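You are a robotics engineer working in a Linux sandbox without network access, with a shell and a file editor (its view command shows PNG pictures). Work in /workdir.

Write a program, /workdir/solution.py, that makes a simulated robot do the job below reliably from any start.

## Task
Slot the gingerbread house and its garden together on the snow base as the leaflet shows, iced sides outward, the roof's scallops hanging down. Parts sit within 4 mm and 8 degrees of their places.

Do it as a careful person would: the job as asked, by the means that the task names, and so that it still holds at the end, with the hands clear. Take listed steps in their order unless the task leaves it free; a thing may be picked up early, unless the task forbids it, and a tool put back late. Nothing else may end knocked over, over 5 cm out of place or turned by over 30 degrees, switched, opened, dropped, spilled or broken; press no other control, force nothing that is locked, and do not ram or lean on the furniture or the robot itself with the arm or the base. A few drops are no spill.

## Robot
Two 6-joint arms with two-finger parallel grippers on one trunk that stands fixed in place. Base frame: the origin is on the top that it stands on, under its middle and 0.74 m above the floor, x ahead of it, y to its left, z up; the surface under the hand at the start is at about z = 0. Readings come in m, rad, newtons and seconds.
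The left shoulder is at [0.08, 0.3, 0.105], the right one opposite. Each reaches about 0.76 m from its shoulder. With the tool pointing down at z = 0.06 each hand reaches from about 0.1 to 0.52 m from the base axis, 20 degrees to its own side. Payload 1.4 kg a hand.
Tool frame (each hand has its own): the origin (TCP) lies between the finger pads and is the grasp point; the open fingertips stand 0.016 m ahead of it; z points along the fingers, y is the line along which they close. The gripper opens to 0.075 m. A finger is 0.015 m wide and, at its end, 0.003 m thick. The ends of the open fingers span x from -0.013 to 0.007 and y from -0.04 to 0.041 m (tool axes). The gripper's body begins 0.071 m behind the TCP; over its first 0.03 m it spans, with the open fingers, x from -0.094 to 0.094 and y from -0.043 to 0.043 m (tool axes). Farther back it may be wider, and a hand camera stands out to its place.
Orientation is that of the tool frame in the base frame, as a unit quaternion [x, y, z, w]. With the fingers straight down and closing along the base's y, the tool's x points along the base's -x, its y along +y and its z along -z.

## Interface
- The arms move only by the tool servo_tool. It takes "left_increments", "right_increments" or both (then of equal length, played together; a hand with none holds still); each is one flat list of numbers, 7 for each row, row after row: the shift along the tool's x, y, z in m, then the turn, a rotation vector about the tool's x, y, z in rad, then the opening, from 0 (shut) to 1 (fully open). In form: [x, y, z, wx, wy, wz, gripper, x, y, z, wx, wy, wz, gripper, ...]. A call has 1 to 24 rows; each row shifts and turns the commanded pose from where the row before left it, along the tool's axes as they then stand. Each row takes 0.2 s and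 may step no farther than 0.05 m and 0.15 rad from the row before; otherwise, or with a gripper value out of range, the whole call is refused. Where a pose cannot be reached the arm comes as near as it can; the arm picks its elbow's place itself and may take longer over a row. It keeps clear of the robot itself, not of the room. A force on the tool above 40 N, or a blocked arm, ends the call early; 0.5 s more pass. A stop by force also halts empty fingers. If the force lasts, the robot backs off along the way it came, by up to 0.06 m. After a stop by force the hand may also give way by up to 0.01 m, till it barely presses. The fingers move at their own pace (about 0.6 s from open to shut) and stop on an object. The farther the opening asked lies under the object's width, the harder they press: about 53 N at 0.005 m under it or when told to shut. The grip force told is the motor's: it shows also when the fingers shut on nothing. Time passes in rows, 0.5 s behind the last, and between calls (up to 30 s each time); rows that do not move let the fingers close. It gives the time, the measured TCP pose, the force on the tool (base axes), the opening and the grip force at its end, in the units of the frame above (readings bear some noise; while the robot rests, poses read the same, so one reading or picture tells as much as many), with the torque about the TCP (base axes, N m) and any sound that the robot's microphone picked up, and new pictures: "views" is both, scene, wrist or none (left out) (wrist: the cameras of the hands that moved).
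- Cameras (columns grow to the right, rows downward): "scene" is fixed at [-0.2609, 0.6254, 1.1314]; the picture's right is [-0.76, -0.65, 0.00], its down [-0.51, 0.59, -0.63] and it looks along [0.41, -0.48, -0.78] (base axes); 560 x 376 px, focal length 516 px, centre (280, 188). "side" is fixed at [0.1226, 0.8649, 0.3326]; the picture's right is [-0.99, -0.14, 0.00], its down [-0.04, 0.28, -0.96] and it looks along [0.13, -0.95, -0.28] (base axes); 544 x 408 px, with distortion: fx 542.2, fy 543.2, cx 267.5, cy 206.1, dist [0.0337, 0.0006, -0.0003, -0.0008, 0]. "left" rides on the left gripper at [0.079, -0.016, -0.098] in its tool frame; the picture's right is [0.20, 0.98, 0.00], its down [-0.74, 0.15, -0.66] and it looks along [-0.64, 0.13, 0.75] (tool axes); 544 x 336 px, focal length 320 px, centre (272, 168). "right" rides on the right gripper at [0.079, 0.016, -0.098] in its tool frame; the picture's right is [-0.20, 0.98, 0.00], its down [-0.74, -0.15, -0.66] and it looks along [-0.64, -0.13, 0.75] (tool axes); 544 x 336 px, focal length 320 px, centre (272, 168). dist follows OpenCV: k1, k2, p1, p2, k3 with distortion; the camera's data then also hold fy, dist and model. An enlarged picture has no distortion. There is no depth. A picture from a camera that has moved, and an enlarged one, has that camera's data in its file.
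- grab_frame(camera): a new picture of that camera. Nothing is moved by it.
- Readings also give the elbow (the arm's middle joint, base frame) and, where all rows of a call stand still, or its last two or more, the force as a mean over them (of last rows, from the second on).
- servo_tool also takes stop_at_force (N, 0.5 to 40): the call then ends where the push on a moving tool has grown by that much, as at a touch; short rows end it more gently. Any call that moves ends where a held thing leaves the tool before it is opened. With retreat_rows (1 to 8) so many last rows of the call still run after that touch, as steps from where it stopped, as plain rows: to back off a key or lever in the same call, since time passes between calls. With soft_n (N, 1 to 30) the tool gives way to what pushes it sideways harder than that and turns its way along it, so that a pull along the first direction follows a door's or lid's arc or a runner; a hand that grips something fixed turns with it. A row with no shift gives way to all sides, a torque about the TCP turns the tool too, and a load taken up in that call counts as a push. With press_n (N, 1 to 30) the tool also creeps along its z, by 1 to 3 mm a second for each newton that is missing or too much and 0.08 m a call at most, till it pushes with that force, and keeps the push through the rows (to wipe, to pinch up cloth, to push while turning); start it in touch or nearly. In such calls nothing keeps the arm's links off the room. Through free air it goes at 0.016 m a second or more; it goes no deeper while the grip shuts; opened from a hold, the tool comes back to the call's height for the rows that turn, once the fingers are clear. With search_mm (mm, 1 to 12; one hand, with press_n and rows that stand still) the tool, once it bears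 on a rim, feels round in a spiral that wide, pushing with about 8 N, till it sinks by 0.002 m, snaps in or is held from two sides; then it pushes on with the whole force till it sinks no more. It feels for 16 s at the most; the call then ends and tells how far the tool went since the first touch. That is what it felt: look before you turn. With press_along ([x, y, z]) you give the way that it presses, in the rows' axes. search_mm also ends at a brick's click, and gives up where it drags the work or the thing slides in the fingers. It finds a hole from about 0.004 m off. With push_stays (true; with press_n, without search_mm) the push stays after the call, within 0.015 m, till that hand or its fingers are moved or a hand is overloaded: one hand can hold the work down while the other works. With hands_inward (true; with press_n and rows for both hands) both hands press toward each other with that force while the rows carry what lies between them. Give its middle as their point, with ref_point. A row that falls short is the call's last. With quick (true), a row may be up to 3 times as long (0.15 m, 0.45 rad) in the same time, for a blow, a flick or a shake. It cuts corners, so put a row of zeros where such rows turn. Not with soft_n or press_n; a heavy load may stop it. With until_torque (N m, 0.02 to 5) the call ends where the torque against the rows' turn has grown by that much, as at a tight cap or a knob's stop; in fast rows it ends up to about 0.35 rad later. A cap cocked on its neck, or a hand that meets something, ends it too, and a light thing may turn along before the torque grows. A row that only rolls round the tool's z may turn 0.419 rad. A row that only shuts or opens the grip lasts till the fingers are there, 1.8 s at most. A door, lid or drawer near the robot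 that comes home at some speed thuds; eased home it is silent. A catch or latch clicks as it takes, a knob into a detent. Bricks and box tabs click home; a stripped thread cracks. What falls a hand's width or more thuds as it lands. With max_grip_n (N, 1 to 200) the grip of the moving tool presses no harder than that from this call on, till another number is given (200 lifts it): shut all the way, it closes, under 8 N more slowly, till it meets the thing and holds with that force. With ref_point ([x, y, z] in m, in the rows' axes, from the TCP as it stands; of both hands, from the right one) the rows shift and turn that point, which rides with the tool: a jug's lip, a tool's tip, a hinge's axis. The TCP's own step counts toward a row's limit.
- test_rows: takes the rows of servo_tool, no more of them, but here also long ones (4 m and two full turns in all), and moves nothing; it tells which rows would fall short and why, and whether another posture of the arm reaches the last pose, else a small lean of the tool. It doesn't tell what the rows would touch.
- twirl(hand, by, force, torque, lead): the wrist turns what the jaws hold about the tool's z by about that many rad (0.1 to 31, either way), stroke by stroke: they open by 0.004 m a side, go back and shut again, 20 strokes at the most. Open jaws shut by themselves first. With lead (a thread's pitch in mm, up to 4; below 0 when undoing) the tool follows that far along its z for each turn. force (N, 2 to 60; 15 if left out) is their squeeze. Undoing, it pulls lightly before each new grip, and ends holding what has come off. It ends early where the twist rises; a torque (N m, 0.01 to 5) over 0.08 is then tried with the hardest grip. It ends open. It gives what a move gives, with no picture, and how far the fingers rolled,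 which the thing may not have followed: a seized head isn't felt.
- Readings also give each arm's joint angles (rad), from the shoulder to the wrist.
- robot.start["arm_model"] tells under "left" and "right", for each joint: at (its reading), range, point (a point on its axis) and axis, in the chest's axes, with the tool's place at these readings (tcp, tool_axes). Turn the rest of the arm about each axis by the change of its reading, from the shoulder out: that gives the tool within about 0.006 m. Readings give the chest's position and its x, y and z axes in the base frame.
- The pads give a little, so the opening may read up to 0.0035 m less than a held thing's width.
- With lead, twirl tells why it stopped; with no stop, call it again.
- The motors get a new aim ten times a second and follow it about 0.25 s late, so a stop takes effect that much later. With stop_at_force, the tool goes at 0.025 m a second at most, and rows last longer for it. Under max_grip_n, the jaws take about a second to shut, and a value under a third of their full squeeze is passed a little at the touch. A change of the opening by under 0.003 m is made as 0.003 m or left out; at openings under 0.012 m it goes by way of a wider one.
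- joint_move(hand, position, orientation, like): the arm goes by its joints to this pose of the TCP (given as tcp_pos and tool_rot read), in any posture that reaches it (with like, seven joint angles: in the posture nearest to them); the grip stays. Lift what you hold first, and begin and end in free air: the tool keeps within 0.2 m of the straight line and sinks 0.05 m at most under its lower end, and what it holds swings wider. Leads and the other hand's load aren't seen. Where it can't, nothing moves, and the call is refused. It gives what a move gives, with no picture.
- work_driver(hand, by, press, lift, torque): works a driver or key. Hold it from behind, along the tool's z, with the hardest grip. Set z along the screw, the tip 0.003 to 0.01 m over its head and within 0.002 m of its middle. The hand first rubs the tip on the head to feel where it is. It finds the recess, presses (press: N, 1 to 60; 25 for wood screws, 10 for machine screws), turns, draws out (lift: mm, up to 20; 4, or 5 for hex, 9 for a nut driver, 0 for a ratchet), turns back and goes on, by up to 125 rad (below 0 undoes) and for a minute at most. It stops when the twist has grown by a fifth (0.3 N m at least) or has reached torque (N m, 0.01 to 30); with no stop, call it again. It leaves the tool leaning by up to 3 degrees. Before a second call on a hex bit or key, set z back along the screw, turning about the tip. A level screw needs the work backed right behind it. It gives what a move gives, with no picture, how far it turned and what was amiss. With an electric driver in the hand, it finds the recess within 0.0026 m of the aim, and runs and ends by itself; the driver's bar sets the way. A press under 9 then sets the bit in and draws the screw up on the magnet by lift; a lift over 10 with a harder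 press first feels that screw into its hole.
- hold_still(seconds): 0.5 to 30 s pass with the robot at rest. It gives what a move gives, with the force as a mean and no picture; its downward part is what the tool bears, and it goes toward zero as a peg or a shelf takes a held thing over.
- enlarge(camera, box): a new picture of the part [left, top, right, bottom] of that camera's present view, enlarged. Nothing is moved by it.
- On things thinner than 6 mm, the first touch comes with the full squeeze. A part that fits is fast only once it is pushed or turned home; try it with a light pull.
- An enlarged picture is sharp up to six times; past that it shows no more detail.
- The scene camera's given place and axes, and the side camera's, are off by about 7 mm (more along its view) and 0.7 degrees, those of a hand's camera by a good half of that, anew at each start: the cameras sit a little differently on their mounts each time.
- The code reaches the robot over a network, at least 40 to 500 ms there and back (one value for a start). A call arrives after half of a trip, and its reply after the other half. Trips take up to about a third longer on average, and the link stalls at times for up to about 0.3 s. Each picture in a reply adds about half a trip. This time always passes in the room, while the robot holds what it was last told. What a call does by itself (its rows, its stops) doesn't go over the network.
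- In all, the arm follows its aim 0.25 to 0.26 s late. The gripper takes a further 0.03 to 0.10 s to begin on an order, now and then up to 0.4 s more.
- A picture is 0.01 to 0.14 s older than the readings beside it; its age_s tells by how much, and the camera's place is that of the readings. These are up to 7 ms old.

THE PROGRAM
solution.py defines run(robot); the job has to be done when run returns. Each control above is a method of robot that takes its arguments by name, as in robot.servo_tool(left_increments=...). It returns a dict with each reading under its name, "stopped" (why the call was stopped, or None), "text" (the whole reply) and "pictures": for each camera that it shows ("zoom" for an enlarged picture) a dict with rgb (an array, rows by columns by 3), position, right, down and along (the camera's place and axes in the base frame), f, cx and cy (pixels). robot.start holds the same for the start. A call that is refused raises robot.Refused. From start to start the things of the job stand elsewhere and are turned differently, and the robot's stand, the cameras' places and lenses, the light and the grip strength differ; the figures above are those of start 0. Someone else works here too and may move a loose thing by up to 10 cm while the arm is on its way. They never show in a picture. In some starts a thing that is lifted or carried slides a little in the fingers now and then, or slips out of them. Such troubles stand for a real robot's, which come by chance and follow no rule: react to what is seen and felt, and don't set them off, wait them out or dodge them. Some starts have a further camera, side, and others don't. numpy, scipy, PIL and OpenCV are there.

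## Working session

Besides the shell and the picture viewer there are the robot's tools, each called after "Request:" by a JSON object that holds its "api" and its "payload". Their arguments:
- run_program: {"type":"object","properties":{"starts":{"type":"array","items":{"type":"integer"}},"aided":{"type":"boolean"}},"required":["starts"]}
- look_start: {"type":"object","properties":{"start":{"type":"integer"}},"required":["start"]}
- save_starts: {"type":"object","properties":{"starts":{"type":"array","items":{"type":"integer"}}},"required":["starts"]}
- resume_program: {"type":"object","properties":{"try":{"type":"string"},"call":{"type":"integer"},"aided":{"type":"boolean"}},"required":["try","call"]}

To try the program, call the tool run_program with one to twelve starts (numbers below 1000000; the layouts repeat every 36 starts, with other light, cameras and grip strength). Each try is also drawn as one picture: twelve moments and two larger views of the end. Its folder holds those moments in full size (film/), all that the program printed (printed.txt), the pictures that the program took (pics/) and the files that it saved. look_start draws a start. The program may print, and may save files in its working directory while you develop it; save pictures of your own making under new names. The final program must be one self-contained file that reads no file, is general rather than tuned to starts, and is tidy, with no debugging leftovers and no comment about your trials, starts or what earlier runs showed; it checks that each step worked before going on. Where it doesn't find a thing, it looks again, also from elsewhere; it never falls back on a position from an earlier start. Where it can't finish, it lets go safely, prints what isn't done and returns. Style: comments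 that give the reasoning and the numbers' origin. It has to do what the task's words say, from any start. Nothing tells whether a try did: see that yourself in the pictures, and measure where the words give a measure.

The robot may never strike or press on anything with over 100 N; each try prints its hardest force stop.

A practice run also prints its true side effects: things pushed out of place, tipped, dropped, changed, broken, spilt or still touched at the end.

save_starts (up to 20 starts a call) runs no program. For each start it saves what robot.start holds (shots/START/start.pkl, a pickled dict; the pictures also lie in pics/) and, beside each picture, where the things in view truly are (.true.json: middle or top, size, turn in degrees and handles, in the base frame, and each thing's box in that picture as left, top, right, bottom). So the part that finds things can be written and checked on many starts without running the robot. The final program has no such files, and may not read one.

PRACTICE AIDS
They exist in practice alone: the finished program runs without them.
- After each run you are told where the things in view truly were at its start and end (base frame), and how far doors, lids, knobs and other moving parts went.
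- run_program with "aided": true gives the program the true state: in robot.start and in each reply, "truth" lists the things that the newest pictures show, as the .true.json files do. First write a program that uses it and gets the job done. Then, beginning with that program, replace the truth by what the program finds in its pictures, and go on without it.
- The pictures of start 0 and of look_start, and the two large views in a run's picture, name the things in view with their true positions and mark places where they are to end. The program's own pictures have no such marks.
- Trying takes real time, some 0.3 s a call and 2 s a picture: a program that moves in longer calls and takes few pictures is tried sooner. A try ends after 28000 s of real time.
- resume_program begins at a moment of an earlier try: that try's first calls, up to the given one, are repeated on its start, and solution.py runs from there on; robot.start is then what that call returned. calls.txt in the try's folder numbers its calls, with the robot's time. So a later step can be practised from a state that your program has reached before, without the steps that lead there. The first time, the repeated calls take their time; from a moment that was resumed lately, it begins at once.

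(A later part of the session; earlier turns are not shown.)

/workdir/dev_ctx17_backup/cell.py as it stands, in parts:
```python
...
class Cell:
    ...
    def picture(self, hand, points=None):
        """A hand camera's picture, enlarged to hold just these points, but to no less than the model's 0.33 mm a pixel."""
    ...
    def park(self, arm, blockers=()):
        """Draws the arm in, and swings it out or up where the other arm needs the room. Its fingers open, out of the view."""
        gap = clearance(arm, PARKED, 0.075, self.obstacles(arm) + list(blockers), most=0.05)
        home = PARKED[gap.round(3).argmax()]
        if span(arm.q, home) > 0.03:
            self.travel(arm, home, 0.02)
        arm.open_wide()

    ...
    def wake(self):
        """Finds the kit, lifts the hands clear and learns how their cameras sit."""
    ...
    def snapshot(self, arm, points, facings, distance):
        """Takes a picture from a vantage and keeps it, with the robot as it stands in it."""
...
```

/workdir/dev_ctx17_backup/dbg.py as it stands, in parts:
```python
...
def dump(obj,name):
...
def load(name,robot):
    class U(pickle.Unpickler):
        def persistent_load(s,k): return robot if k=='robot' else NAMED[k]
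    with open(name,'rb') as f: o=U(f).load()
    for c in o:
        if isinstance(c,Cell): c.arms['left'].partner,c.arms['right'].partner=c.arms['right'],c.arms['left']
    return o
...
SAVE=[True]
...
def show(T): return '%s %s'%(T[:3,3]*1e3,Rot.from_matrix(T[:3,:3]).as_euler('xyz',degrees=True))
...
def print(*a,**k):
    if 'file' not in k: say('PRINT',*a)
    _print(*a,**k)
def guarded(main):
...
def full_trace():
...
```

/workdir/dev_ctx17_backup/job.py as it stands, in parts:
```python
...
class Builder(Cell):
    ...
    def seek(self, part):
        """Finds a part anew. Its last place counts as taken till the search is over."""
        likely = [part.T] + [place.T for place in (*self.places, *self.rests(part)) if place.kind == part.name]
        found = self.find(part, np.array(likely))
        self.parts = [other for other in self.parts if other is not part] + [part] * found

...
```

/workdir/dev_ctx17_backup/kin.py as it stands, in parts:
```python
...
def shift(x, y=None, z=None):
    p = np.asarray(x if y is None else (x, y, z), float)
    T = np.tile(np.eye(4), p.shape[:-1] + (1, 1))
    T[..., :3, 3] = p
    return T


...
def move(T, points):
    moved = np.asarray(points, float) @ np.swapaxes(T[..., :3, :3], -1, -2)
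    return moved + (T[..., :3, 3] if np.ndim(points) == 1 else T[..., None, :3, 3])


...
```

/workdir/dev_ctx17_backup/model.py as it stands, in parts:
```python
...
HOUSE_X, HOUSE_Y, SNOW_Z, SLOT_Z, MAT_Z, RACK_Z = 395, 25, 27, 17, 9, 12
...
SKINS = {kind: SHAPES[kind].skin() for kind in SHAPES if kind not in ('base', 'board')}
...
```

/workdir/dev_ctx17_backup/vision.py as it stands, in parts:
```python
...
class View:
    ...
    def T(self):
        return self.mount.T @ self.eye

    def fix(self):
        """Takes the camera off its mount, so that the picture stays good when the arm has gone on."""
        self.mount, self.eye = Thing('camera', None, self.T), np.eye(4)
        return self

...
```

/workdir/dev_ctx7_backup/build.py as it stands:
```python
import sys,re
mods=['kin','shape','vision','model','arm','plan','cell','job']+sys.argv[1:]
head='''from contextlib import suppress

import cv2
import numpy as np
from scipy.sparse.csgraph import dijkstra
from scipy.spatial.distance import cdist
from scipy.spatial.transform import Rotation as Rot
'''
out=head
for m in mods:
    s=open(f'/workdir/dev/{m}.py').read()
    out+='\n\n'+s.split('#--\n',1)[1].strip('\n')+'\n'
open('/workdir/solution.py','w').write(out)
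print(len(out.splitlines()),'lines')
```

View /tmp/f.jpg

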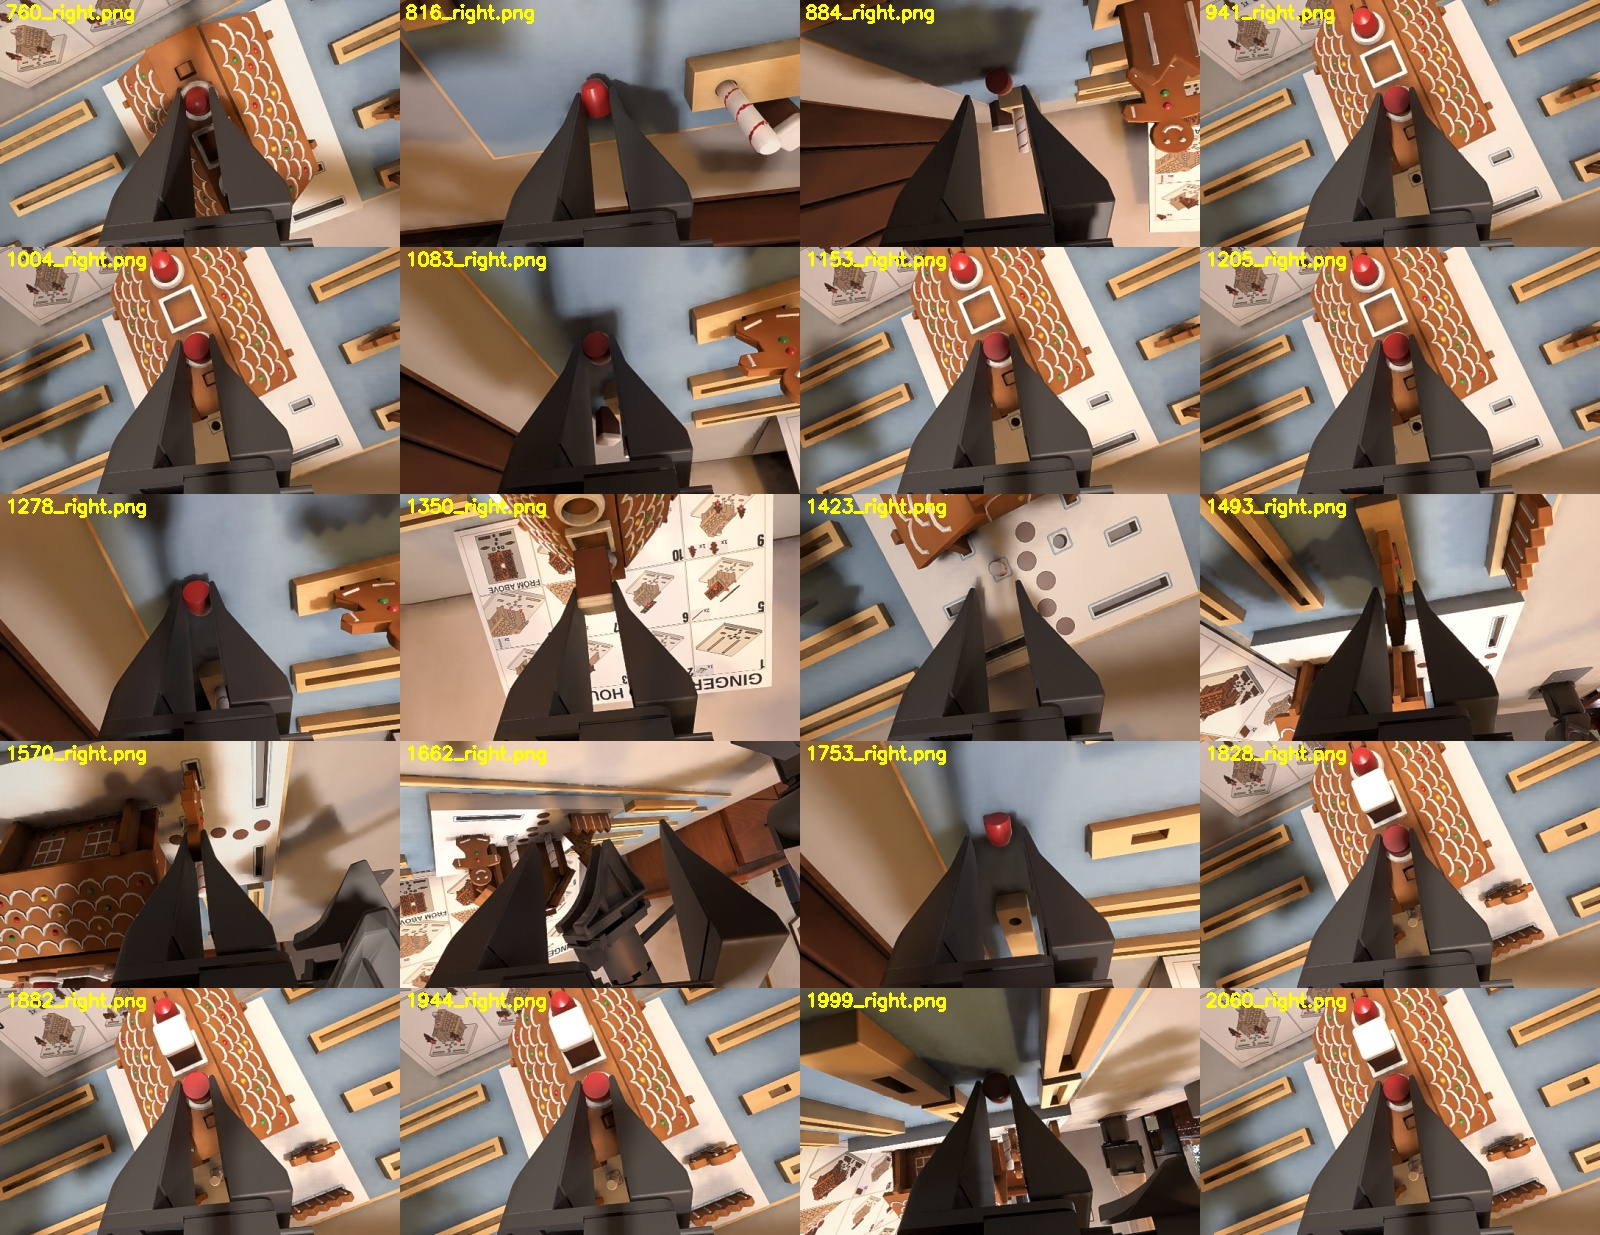

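```bash
cd /workdir/dev; cat vision.py
```

```text
from shape import *
#--
# ---------------------------------------------------------------------------------------------------------------
# Seeing: a model's edges are fitted to a picture's, and its colours are voted on.
# ---------------------------------------------------------------------------------------------------------------
SEEN = 0.45  # a fit is believed from this share of edges on; chance gives up to about 0.35


class Thing:
    """A shape at a pose in the kit's frame. A rough thing only hides others; its edges are not fitted."""

    def __init__(self, name, shape, T=None, rough=False):
        self.name, self.shape, self.rough = name, shape, rough
        self.T = np.eye(4) if T is None else T


class View:
    """A picture. Its camera sits at `eye` on the thing `mount`."""

    def __init__(self, picture, mount, eye=np.eye(4)):
        self.mount, self.eye, self.rgb = mount, eye, picture['rgb']
        self.f, self.c = picture['f'], np.array([picture['cx'], picture['cy']]) - 0.5
        self.size = np.array(self.rgb.shape[1::-1])
        if picture.get('dist') is not None:
            lens = np.array([[self.f, 0, self.c[0]], [0, picture.get('fy', self.f), self.c[1]], [0, 0, 1]])
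            plain = np.array([[self.f, 0, self.c[0]], [0, self.f, self.c[1]], [0, 0, 1]])
            self.rgb = cv2.undistort(self.rgb, lens, np.array(picture['dist']), None, plain)
        self.log = np.log(self.rgb.astype(np.float32) + 12)

    @property
    def T(self):
        return self.mount.T @ self.eye

    def fix(self):
        """Takes the camera off its mount, so that the picture stays good when the arm has gone on."""
        self.mount, self.eye = Thing('camera', None, self.T), np.eye(4)
        return self

    def project(self, points):
        p = move(inv(self.T), points)
        return p[..., :2] / np.maximum(p[..., 2:], 1e-4) * self.f + self.c, p[..., 2]

    def rays(self, pixels):
        d = np.concatenate([(pixels - self.c) / self.f, np.ones_like(pixels[..., :1])], -1)
        return d @ self.T[:3, :3].T

    def sample(self, pixels, blur=0.0):
        image = cv2.GaussianBlur(self.log, (0, 0), blur) if blur else self.log
        return cv2.remap(image, pixels.astype(np.float32), None, cv2.INTER_LINEAR, borderMode=cv2.BORDER_REPLICATE)


def camera_pose(picture):
    return pose(Rot.from_matrix(np.array([picture['right'], picture['down'], picture['along']]).T).as_matrix(),
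                picture['position'])


class Caster:
    """Tells for any pixels of a view which thing is seen there, how far off and in about what colour."""

    def __init__(self, view, things):
        self.view = view
        eye = inv(view.T)
        quads, colours, owners, unknown = [], [], [], []
        for k, thing in enumerate(things):
            shape = thing.shape
            up = shape.normals @ thing.T[2, :3]
            quads.append(move(eye @ thing.T, shape.quads))
            # The light comes from above: upright faces get about 0.6 of the brightness of level ones.
            light = 0.6 + 0.4 * np.sqrt(np.maximum(up, 0)) + 0.15 * np.minimum(up, 0)
            colours.append(LOG_COLOUR[shape.materials] + np.log(light)[:, None])
            owners.append(np.full(len(up), k))
            unknown.append(shape.materials == UNKNOWN)
        q = np.concatenate(quads)
        normal = np.cross(q[:, 2] - q[:, 0], q[:, 3] - q[:, 1])
        offset = np.einsum('ij,ij->i', normal, q[:, 0])
        ahead = q[..., 2] > 1e-3
        px = q[..., :2] / np.maximum(q[..., 2:], 1e-3) * view.f + view.c
        low = np.where(ahead.all(1)[:, None], px.min(1), -1e9)
        high = np.where(ahead.all(1)[:, None], px.max(1), 1e9)
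        keep = (offset < -1e-14) & ahead.any(1) & (high > -20).all(1) & (low < view.size + 20).all(1)
        q, self.low, self.high = q[keep], low[keep], high[keep]
        self.planes = np.concatenate([np.cross(np.roll(q, -1, 1), q), (normal[keep] / offset[keep, None])[:, None]], 1)
        self.colours = np.vstack([np.concatenate(colours)[keep], LOG_COLOUR[MATERIALS.index('table')]])
        self.owners = np.append(np.concatenate(owners)[keep], -1)
        self.unknown = np.append(np.concatenate(unknown)[keep], False)

    def cast(self, pixels):
        """Face (-1 for none) and depth for each pixel. Pixels are taken tile by tile, with the faces near the tile."""
        flat = pixels.reshape(-1, 2)
        rays = np.c_[(flat - self.view.c) / self.view.f, np.ones(len(flat))]
        face, depth = np.full(len(flat), -1), np.full(len(flat), 9.0)
        tile = (np.floor(flat / 40) @ (1, 1000)).astype(int)
        order = np.argsort(tile, kind='stable')
        for group in np.split(order, np.nonzero(np.diff(tile[order]))[0] + 1) if len(flat) else []:
            near = np.nonzero((self.high >= flat[group].min(0)).all(1) & (self.low <= flat[group].max(0)).all(1))[0]
            if len(near):
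                d = (self.planes[near].reshape(-1, 3) @ rays[group].T).reshape(len(near), 5, -1)
                nearness = np.where(d[:, :4].min(1) >= -1e-13, d[:, 4], 0)
                best, value = nearness.argmax(0), nearness.max(0)
                face[group] = np.where(value > 0, near[best], -1)
                depth[group] = 1 / np.maximum(value, 1 / 9)
        return face.reshape(pixels.shape[:-1]), depth.reshape(pixels.shape[:-1])


class Probes:
    """Points on the visible edges. Across each, the colours that the model predicts are slid along the picture's;
    `score` holds how well they agree at each offset. Comparing logarithms less their mean drops light and colour cast."""
    STEP, HALF = 0.5, 7

    def __init__(self, view, things, reach, scale=1.0, dense=(), most=500):
        self.view, self.scale = view, scale
        caster = Caster(view, things)
        points, along, owner = self.edge_points(view, things, scale, dense)
        px, z = view.project(points)
        keep = (z > 0.02) & (px > 4 * scale).all(1) & (px < view.size - 1 - 4 * scale).all(1)
        points, along, owner, px, z = points[keep], along[keep], owner[keep], px[keep], z[keep]
        tangent = view.project(points + 1e-4 * along)[0] - px
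        normal = tangent[:, ::-1] * (1, -1) / np.maximum(np.linalg.norm(tangent, axis=1), 1e-12)[:, None]
        depth = caster.cast(px[:, None] + normal[:, None] * np.array([-0.02, 0.02])[:, None])[1]
        seen = np.nonzero(depth.min(1) > z - 0.0012)[0]
        special = np.isin(owner[seen], [k for k, thing in enumerate(things) if thing in dense])
        seen = np.concatenate([part[np.linspace(0, len(part) - 1, min(most, len(part))).astype(int)]
                               for part in (seen[special], seen[~special])])
        points, owner, px, normal = points[seen], owner[seen], px[seen], normal[seen]

        fine = (np.arange(-2 * self.HALF - 5, 2 * self.HALF + 5) + 0.5) * self.STEP * scale / 2
        faces = caster.cast(px[:, None] + normal[:, None] * fine[:, None])[0]
        blur = np.exp(-0.5 * ((fine - np.arange(-self.HALF, self.HALF + 1)[:, None] * self.STEP * scale) / (0.75 * scale)) ** 2)
        # Light is blurred before the camera's gamma of 2.2, so the brighter side of an edge spreads.
        template = np.log((blur / blur.sum(1)[:, None]) @ np.exp(2.2 * caster.colours[faces])) / 2.2
        template = self.emphasise(template - template.mean(1, keepdims=True))
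        strength = np.sqrt((template ** 2).sum(2).mean(1))
        keep = (strength > 0.03) & ~caster.unknown[faces].any(1)
        self.owner, self.px, self.normal = owner[keep], px[keep], normal[keep]
        template, strength = template[keep], strength[keep]
        self.things = things
        self.local = points[keep]
        for k in np.unique(self.owner):
            self.local[self.owner == k] = move(inv(things[k].T), self.local[self.owner == k])

        self.count = int(np.ceil(reach / (self.STEP * scale)))
        self.offsets = np.arange(-self.count, self.count + 1) * self.STEP * scale
        self.score = np.zeros((len(self.px), len(self.offsets)))
        if len(self.px):
            s = np.arange(-self.count - self.HALF, self.count + self.HALF + 1) * self.STEP * scale
            line = self.px[:, None] + self.normal[:, None] * s[:, None]
            aside = self.normal[:, None, ::-1] * (1, -1) * scale
            seen = sum(view.sample(line + k * aside, 0.5 * scale if scale > 1 else 0) for k in (-1, 0, 1)) / 3
            window = np.lib.stride_tricks.sliding_window_view(self.emphasise(seen), 2 * self.HALF + 1, axis=1)
            window = window - window.mean(3, keepdims=True)
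            norms = [np.sqrt((part ** 2).sum(2).mean(1))[:, None] + 1e-9 for part in (template[..., :1], template[..., 1:])]
            products = np.einsum('ndcw,nwc->ndc', window, template) / window.shape[3]
            bright, hue = products[..., 0] / norms[0], products[..., 1:].sum(2) / norms[1]
            # A shadow may turn the step in brightness round. That is forgiven where the hue tells the sides apart, but
            # then the hue's step has to be there. An edge far fainter than the model's, or than the grain, counts little.
            hued = np.minimum(norms[1] / 0.15, 1)
            energy = (window ** 2).sum(2).mean(2) - hued * np.minimum(bright, 0) ** 2 + (0.02 + 0.2 * strength[:, None]) ** 2
            self.score = np.hypot(np.maximum(bright, 0), np.maximum(hue, 0)) / np.sqrt(energy)
            self.score *= 1 - 0.6 * hued * np.clip(1 - 2 * hue / norms[1], 0, 1)

    @staticmethod
    def emphasise(log_rgb):
        """Brightness and two axes of hue. Shade changes brightness more than hue, so brightness gets half the weight."""
        return log_rgb @ np.array([[0.29, 0.71, 0.41], [0.29, 0, -0.82], [0.29, -0.71, 0.41]])

    @staticmethod
    def edge_points(view, things, scale, dense):
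        points, along, owner = [np.zeros((0, 3))], [np.zeros((0, 3))], [np.zeros(0, int)]
        for k, thing in enumerate(things):
            shape = thing.shape
            if thing.rough or not len(shape.edges):
                continue
            sight = move(inv(thing.T), view.T[:3, 3]) - shape.edges.mean(1)
            distance = np.linalg.norm(sight, axis=1)
            facing = np.einsum('esk,ek->es', shape.sides, sight) / distance[:, None]
            flat = np.einsum('ek,ek->e', shape.sides[:, 0], shape.sides[:, 1]) > 0.999
            shown = np.choose(shape.kinds, [facing.max(1) > np.where(flat, 0.25, 0.01), facing.prod(1) < 0,
                                            facing.min(1) > 0.2])
            a, d = shape.edges[shown, 0], np.diff(shape.edges[shown], axis=1)[:, 0]
            length = np.linalg.norm(np.cross(d, sight[shown]), axis=1) / distance[shown] ** 2 * view.f
            n = np.where(length > 2 * scale, np.ceil(length / ((3 if thing in dense else 6) * scale)), 0).astype(int)
            edge = np.repeat(np.arange(len(n)), n)
            share = (np.arange(n.sum()) - np.repeat(np.cumsum(n) - n, n) + 0.5) / n[edge]
            points.append(move(thing.T, a[edge] + share[:, None] * d[edge]))
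            along.append(d[edge] / np.linalg.norm(d[edge], axis=1)[:, None] @ thing.T[:3, :3].T)
            owner.append(np.full(len(edge), k))
        return np.concatenate(points), np.concatenate(along), np.concatenate(owner)

    def linearise(self, free):
        """Where the points now lie along their lines, and how that changes with a small move of each free thing."""
        world = np.empty_like(self.local)
        for k in np.unique(self.owner):
            world[self.owner == k] = move(self.things[k].T, self.local[self.owner == k])
        view = self.view
        px, z = view.project(world)
        gradient = np.c_[self.normal * view.f, -np.einsum('ij,ij->i', self.normal, px - view.c)] / z[:, None]
        gradient = gradient @ view.T[:3, :3].T
        J = np.zeros((len(px), 6 * len(free)))
        for k, thing in enumerate(free):
            rows = np.ones(len(px), bool) if thing is view.mount else \
                self.owner == (self.things.index(thing) if thing in self.things else -1)
            g = gradient[rows] @ thing.T[:3, :3] * (-1 if thing is view.mount else 1)
            J[rows, 6 * k:6 * k + 6] = np.c_[g, np.cross(move(inv(thing.T), world[rows]), g)]
        return np.einsum('ij,ij->i', self.normal, px - self.px), J

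    def peaks(self, at, spread):
        """For each point the best match near `at`: its offset and its score."""
        s = self.score
        is_peak = np.zeros(s.shape, bool)
        is_peak[:, 1:-1] = (s[:, 1:-1] >= s[:, :-2]) & (s[:, 1:-1] > s[:, 2:])
        merit = is_peak * s ** 4 / (1 + ((self.offsets - at[:, None]) / spread) ** 2)
        best = np.clip(merit.argmax(1), 1, s.shape[1] - 2)
        rows = np.arange(len(s))
        a, b, c = s[rows, best - 1], s[rows, best], s[rows, best + 1]
        shift = np.clip(0.5 * (a - c) / np.minimum(a - 2 * b + c, -1e-9), -0.5, 0.5)
        return self.offsets[best] + shift * self.STEP * self.scale, b * is_peak[rows, best]


class Tie:
    """What is known beforehand: `thing` lies at T in the frame of `base` (None: the kit's), give or take
    `spread` (m and rad, along and about the axes of the frame `about`, given in the thing's own)."""

    def __init__(self, thing, base, T, spread, about=np.eye(4)):
        self.thing, self.base, self.T, self.about = thing, base, T, about
        self.covariance = np.diag(np.square(spread)) if np.ndim(spread) == 1 else spread
        self.weight = np.linalg.inv(np.linalg.cholesky(self.covariance))

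    def loosened(self, upset):
        """This tie with four times the spread, for a thing that has been moved by `upset`."""
        return Tie(self.thing, self.base, self.T @ upset, 16 * self.covariance, self.about)

    def linearise(self, free):
        expected = (self.T if self.base is None else self.base.T @ self.T) @ self.about
        frame = self.thing.T @ self.about
        J = np.zeros((6, 6 * len(free)))
        for k, thing in enumerate(free):
            if thing is self.thing or thing is self.base:
                J[:, 6 * k:6 * k + 6] = adjoint(inv(frame) @ thing.T) * (1 if thing is self.thing else -1)
        return self.weight @ twist(inv(expected) @ frame), self.weight @ J


class Fit:
    """Moves the things and cameras that have ties till the model's edges lie on the pictures' edges.
    `scenes` pairs each view with the things that it may show."""

    def __init__(self, scenes, ties):
        self.scenes, self.ties, self.free = scenes, ties, [tie.thing for tie in ties]
        self.random = np.random.default_rng(0)
        self.probes, self.covariance = [], None

    def prior(self):
        terms = [tie.linearise(self.free) for tie in self.ties]
        return np.concatenate([t[0] for t in terms]), np.vstack([t[1] for t in terms])

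    def step(self, change):
        for k, thing in enumerate(self.free):
            thing.T = thing.T @ screw(change[6 * k:6 * k + 6])

    def probe(self, reaches):
        self.probes = [Probes(view, things, max(reach, 5), max(1.0, reach / 12), self.free)
                       for (view, things), reach in zip(self.scenes, reaches)]

    def search(self, rounds=5, tries=600):
        """Draws poses from the prior and narrows in on those whose edges score best, to get past false minima."""
        r, P = self.prior()
        covariance = np.linalg.inv(P.T @ P)
        lines = [(p, *p.linearise(self.free)) for p in self.probes if len(p.px)]
        mean = np.zeros(len(covariance))
        best = mean
        for k in range(rounds):
            draws = mean + self.random.standard_normal((tries, len(mean))) @ np.linalg.cholesky(covariance).T
            draws[0] = best
            total = -1.5 * ((r + draws @ P.T) ** 2).sum(1)
            for p, at, J in lines:
                width = max(1, 2 * (rounds - k) - 1)
                table = cv2.blur(cv2.dilate(p.score ** 4, np.ones((1, width))), (width, 1))
                index = np.clip(np.rint((at + draws @ J.T) / (p.STEP * p.scale)).astype(int) + p.count, 0, 2 * p.count)
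                total += table[np.arange(len(at)), index].sum(1)
            elite = draws[np.argsort(-total)[:tries // 15]]
            best, mean = elite[0], elite.mean(0)
            covariance = 0.15 * covariance + np.cov(elite.T)
        self.step(best)

    def descend(self, spreads):
        for spread in spreads:
            r, P = self.prior()
            H, g = P.T @ P, P.T @ r
            for p in self.probes:
                if len(p.px):
                    at, J = p.linearise(self.free)
                    found, score = p.peaks(at, spread * p.scale)
                    # Neighbouring points share their errors, so each counts as good to a whole pixel only.
                    w = score ** 4 / (1 + ((found - at) / (spread * p.scale)) ** 2) ** 2 / p.scale ** 2
                    H += J.T @ (J * w[:, None])
                    g += J.T @ (w * (at - found))
            self.covariance = np.linalg.inv(H)
            self.step(-self.covariance @ g)

    def run(self):
        """Goes from coarse to fine, beginning with as many pixels as the ties leave the edges free to be off."""
        self.probe(np.zeros(len(self.scenes)))
        P = self.prior()[1]
        covariance = np.linalg.inv(P.T @ P)
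        slopes = [p.linearise(self.free)[1] for p in self.probes]
        reaches = np.array([np.percentile(np.sqrt(np.sum(J @ covariance * J, 1)), 90) if len(J) else 0 for J in slopes])
        reaches = np.minimum(2.5 * reaches, 60)
        while reaches.max() > 6:
            self.probe(reaches)
            self.search()
            self.descend((2.5, 2, 1.5, 1.2))
            reaches /= 2.5
            if reaches.max() <= 6:
                self.probe(reaches)
        self.descend((2, 1.5, 1, 0.8, 0.7, 0.7))
        return self

    def support(self, thing=None, view=None):
        """What share of the points in sight on the thing (None: on all that is not free) lies on an edge in the
        pictures. Five more points count as misses, since a handful proves nothing."""
        good = [np.zeros(5)]
        for p in self.probes:
            if len(p.px) and view in (None, p.view):
                at = p.linearise([])[0]
                found, score = p.peaks(at, 1.0)
                mine = np.array([t is thing if thing else t not in self.free for t in p.things])[p.owner]
                good.append(((score > 0.65) & (np.abs(found - at) < 1.2))[mine])
        return np.concatenate(good).mean()

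    def spread(self, thing):
        """The covariance of a free thing's pose."""
        k = 6 * self.free.index(thing)
        return self.covariance[k:k + 6, k:k + 6]


def fit_part(scenes, focus, ties=(), upsets=()):
    """A fit in which one part matters, whose tie is `focus`. If few of its edges are found, it is sought again farther
    afield, and then as if it had been turned by each of the `upsets`. That finds chance likenesses too, so it has to do
    clearly better."""
    things = [tie.thing for tie in (focus, *ties)]
    before, bar = [thing.T for thing in things], -1
    for k, upset in enumerate(focus.about @ np.array([np.eye(4), np.eye(4), *upsets]) @ inv(focus.about)):
        for thing, T in zip(things, [before[0] @ upset, *before[1:]]):
            thing.T = T
        fit = Fit(scenes, [focus.loosened(upset) if k else focus, *ties]).run()
        share = fit.support(focus.thing)
        if share > bar:
            best_fit, best_share, poses = fit, share, [thing.T for thing in things]
            bar = share if k else max(SEEN, share + 0.15)
        if best_share > (0.4 if k == 1 else 0.55):
            break
    for thing, T in zip(things, poses):
        thing.T = T
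    return best_fit, best_share


class Glance:
    """A picture beside what the model expects in it, to tell by colour what else is there. It works on every other pixel.
    The first of the things is the room. What lies beyond it, or has no known colour, is left out."""

    def __init__(self, view, things):
        self.view, caster = view, Caster(view, things)
        pixels = np.stack(np.meshgrid(*(np.arange(0.0, n - 1, 2) for n in view.size)), -1)
        faces, depth = caster.cast(pixels)
        hidden = cv2.dilate((caster.unknown[faces] | (faces < 0)).astype(np.uint8), np.ones((5, 5))) > 0
        self.depth = np.where(hidden, 0, depth)
        seen, self.expected = Probes.emphasise(view.sample(pixels, 0.7)), Probes.emphasise(caster.colours[faces])
        # The kit, or the table where little of the kit shows, gives the light's brightness and cast.
        kit = ~hidden & (caster.owners[faces] > 0)
        known = kit if kit.mean() > 0.08 else ~hidden
        self.seen = seen - (np.median((seen - self.expected)[known], axis=0) if known.any() else 0)
        # The model may be a pixel or two off.
        self.misfit = np.min([self.distance(self.seen, np.roll(self.expected, (i, j), (0, 1)))
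                              for i in (-1, 1) for j in (-1, 1)], 0)

    @staticmethod
    def distance(seen, colour):
        """A squared distance of colours. Shade and gloss change a colour's brightness and purity much, its hue little."""
        hue, brighter = colour[..., 1:] @ (1, 1j) + 1e-6, (seen - colour)[..., 0]
        off = (seen - colour)[..., 1:] @ (1, 1j) * np.abs(hue) / hue
        return ((brighter / np.where(brighter > 0, 0.45, 0.7)) ** 2 + (off.real / (0.13 + 0.12 * np.abs(hue))) ** 2
                + (off.imag / 0.06) ** 2)

    def votes(self, spots, poses):
        """For each pose of a shape's spots: the sum of votes (1: it looks like the shape, -1: like what else would be
        there) and their weight, which is about 1 for a shape in full view against another colour."""
        points, normals, materials = spots
        world = move(poses, points)
        px, z = self.view.project(world)
        column, row = np.moveaxis(np.rint(np.clip(px, -2, self.view.size) / 2).astype(int), -1, 0)
        inside = (row >= 0) & (row < len(self.depth)) & (column >= 0) & (column < self.depth.shape[1]) & (z > 0.03)
        pixel = row * inside, column * inside
        sight = self.view.T[:3, 3] - world
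        facing = (normals @ np.swapaxes(poses[..., :3, :3], -1, -2) * sight).sum(-1) / np.linalg.norm(sight, axis=-1)
        matt, glossy = (Probes.emphasise(np.log(0.8 * np.exp(LOG_COLOUR[materials]) + white)) for white in (0, 40))
        weight = 4 * np.maximum(facing, 0) * (inside & (z < self.depth[pixel] + 0.004))
        weight *= np.minimum(self.distance(self.expected[pixel], matt) / 3, 1)
        own = np.minimum(self.distance(self.seen[pixel], matt), self.distance(self.seen[pixel], glossy))
        return (weight * np.tanh((np.minimum(self.misfit[pixel], 9) - own) / 3)).mean(-1), weight.mean(-1)


def vote(glances, spots, poses):
    """The mean vote of several pictures. A vote of 0 counts with them, so that a glimpse doesn't decide."""
    votes, weight = np.sum([glance.votes(spots, poses) for glance in glances], 0)
    return votes / (weight + 1)
```

```bash
cd /workdir/dev; sed -n '/def lathe/,/^    def [a-z]*(/p;/def done/,/^def /p' shape.py | head -120; grep -n "'red'\|red=" *.py | head -5; sed -n '/^def grounded/,/^$/p' *.py; ls /workdir/shots/0 /workdir/shots/0/pics; python3 -c "
import json,glob
j=json.load(open(glob.glob('/workdir/shots/0/**/*scene.true.json',recursive=True)[0]));print([t for t in (j if isinstance(j,list) else j['things']) if 'gumdrop' in t['name']])"
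```

```text
    def lathe(self, profile, material, n=16):
        """A round body about z from (radius, z) pairs that go upward."""
        self.solids.append((circle(0, 0, max(r for r, z in profile) / 1000, 12), 0, profile[-1][1] / 1000, np.eye(3)))
        return self.loft([np.c_[circle(0, 0, r, n), np.full(n, z)] for r, z in profile], material)

    def patch(self, loop, z, material):
    def done(self):
        self.quads, self.materials = np.array(self.quads), np.array(self.materials)
        self.edges, self.sides = np.reshape(self.edges, (-1, 2, 3)), np.reshape(self.sides, (-1, 2, 3))
        self.kinds = np.array(self.kinds, int)
        out = np.cross(self.quads[:, 2] - self.quads[:, 0], self.quads[:, 3] - self.quads[:, 1])
        self.normals = out / np.maximum(np.linalg.norm(out, axis=1), 1e-15)[:, None]
        self.corners = np.unique(self.quads.reshape(-1, 3).round(5), axis=0)
        self.low, self.high = self.corners.min(0), self.corners.max(0)
        self.middle = (self.low + self.high) / 2
        return self

    def skin(self, spacing=0.007):
        """Points all over the surface, the corners among them."""
        grid = np.stack(np.meshgrid(*(np.linspace(a, b, int((b - a) / spacing) + 2) for a, b in zip(self.low, self.high))), -1)
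        grid = grid.reshape(-1, 3)
        points = np.vstack([self.edges[:, 0], self.edges.mean(1), grid[self.distance(grid, 0.001) < 1e-5]])
        return points[np.unique(np.floor(points / spacing + 0.5), axis=0, return_index=True)[1]]

    def spots(self, count):
        """Points spread by chance over the outer faces, with their normals and materials."""
        random, q = np.random.default_rng(0), self.quads
        size = np.linalg.norm(np.cross(q[:, 2] - q[:, 0], q[:, 3] - q[:, 1]), axis=1)
        faces = random.choice(len(q), 2 * count, p=size / size.sum())
        u, v = random.uniform(0.1, 0.9, (2, len(faces), 1))
        points = (q[faces, 0] * u + q[faces, 1] * (1 - u)) * v + (q[faces, 3] * u + q[faces, 2] * (1 - u)) * (1 - v)
        outer = (self.distance(points + 0.004 * self.normals[faces], 0.001) > 0).nonzero()[0][:count]
        return points[outer], self.normals[faces[outer]], self.materials[faces[outer]]

    def distance(self, points, within):
        """How far the points lie outside the solids; exact up to `within`, which may differ from point to point."""
        result = np.full(len(points), np.inf)
        for loop, z0, z1, frame in self.solids:
            p = points @ frame
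            near = (np.maximum(np.r_[loop.min(0), z0] - p, p - np.r_[loop.max(0), z1]).max(1) < within).nonzero()[0]
            flat = np.maximum(outside(loop, p[near, :2]), 0)
            result[near] = np.minimum(result[near], np.hypot(flat, np.maximum(np.maximum(z0 - p[near, 2], p[near, 2] - z1), 0)))
        return result
model.py:84:    gumdrop=Shape().lathe([(7.5, 0), (8.6, 1.2), (8.6, 12), (5.6, 19.5), (1.5, 20.7)], 'red').done(),
shape.py:8:               wood=(215, 165, 105), mat=(130, 150, 175), table=(180, 160, 145), red=(170, 52, 50), cocoa=(105, 57, 39),
tc.py:10:        l=cv2.GaussianBlur(im[row-1:row+2].mean(0)[None],(0,0),1.5)[0];red=l[:,0]-l[:,2]
def grounded(poses, points):
    """The poses, each lowered or raised till these points of a part just touch the ground."""
    points = move(poses, points)
    cells = np.clip(np.rint((points[..., :2] - GRID[0, 0]) / 0.002).astype(int), 0, np.array(GROUND.shape) - 1)
    return shift(np.outer((GROUND[cells[..., 0], cells[..., 1]] - points[..., 2]).max(1), (0, 0, 1))) @ poses

/workdir/shots/0:
pics
start.pkl

/workdir/shots/0/pics:
000_left.json
000_left.png
000_left.true.json
000_right.json
000_right.png
000_right.true.json
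000_scene.json
000_scene.png
000_scene.true.json
000_side.json
000_side.png
000_side.true.json
[{'name': 'gumdrop', 'centre': [0.371, -0.233, 0.02], 'size': [0.018, 0.018, 0.021], 'yaw': -55.0, 'tilt': 0, 'foot_top_z': [0.009, 0.03], 'box': [307, 135, 313, 143]}, {'name': 'gumdrop', 'centre': [0.486, -0.354, 0.02], 'size': [0.018, 0.018, 0.021], 'yaw': -74.0, 'tilt': 0, 'foot_top_z': [0.009, 0.03]}]
```

```bash
cd /workdir/dev; python3 - <<'E'
import json,glob
for d in sorted(glob.glob('/workdir/shots/*'),key=lambda d:int(d.split('/')[-1])):
    S=set()
    for f in glob.glob(d+'/**/*.true.json',recursive=True):
        j=json.load(open(f));j=j if isinstance(j,list) else j.get('things',j)
        for t in j:
            if ('gumdrop' in t['name'] or 'chimney' in t['name']) and t['tilt']>3: S.add((t['name'][-7:],tuple(t['centre']),t['tilt']))
    if S: print(d.split('/')[-1],S)
E
cat > x.py <<'E'
from dbg import *
#--
full_trace()
SAVE[0]=False;LIMIT[0]=3000
def main(robot):
    b=Builder(robot);b.wake()
    arm=b.arms['right'];s=-1
    for y, facing in ((0.25 * s, (-0.6, 0, 1)), (0.2 * s, (0, 0.7 * s, 1)), (HOUSE_Y / 1000, (0, s, 0.9)), (0.25 * s, (0.2, -0.4 * s, 1))):
        b.snapshot(arm, move(shift(0.35, y, 0.03), [(-0.05, 0, 0), (0.05, 0, 0)]), [facing], (0.27, 0.4))
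    b.park(arm)
    data=[]
    s0=Cell.snapshot
    def snap(self,arm,points,*a):
        v=s0(self,arm,points,*a)
        if len(points)>3:
            z=self.picture(arm.hand,points).fix();z.mount=v.mount
            data.append((points.mean(0),v,z,self.snapshots[-1][1]))
        return v
    Cell.snapshot=snap
    for p in b.lost[:2]: b.seek(p)
    for p in b.parts:
        if p.name=='gumdrop':
            print(show(p.T),p.T[:3,2].round(2).tolist())
            if p.T[2,2]<0.5:
                points = move(p.T, SKINS['gumdrop'][::len(SKINS['gumdrop']) // 8 + 1])
                for f in ((0,0,1),(1,0,1),(0,1,1),(-1,0,1),(0,-1,1)): b.snapshot(arm,points,[f],(0.2,0.35))
    b.snapshots=[]
    dump((b,data),'gum.pkl')
run=guarded(main)
E
python3 build.py dbg x
```

```text
0 {('chimney', (0.29, -0.421, 0.01), 90)}
7 {('chimney', (0.178, -0.19, 0.01), 90)}
11 {('chimney', (0.405, -0.424, 0.01), 90)}
13 {('chimney', (0.179, -0.217, 0.01), 90)}
14 {('chimney', (0.177, -0.143, 0.01), 90)}
16 {('chimney', (0.183, -0.124, 0.01), 90)}
18 {('gumdrop', (0.523, -0.306, 0.008), 92), ('chimney', (0.439, -0.426, 0.01), 90), ('gumdrop', (0.195, -0.351, 0.008), 92)}
36 {('chimney', (0.29, -0.421, 0.01), 90)}
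2518 lines
```

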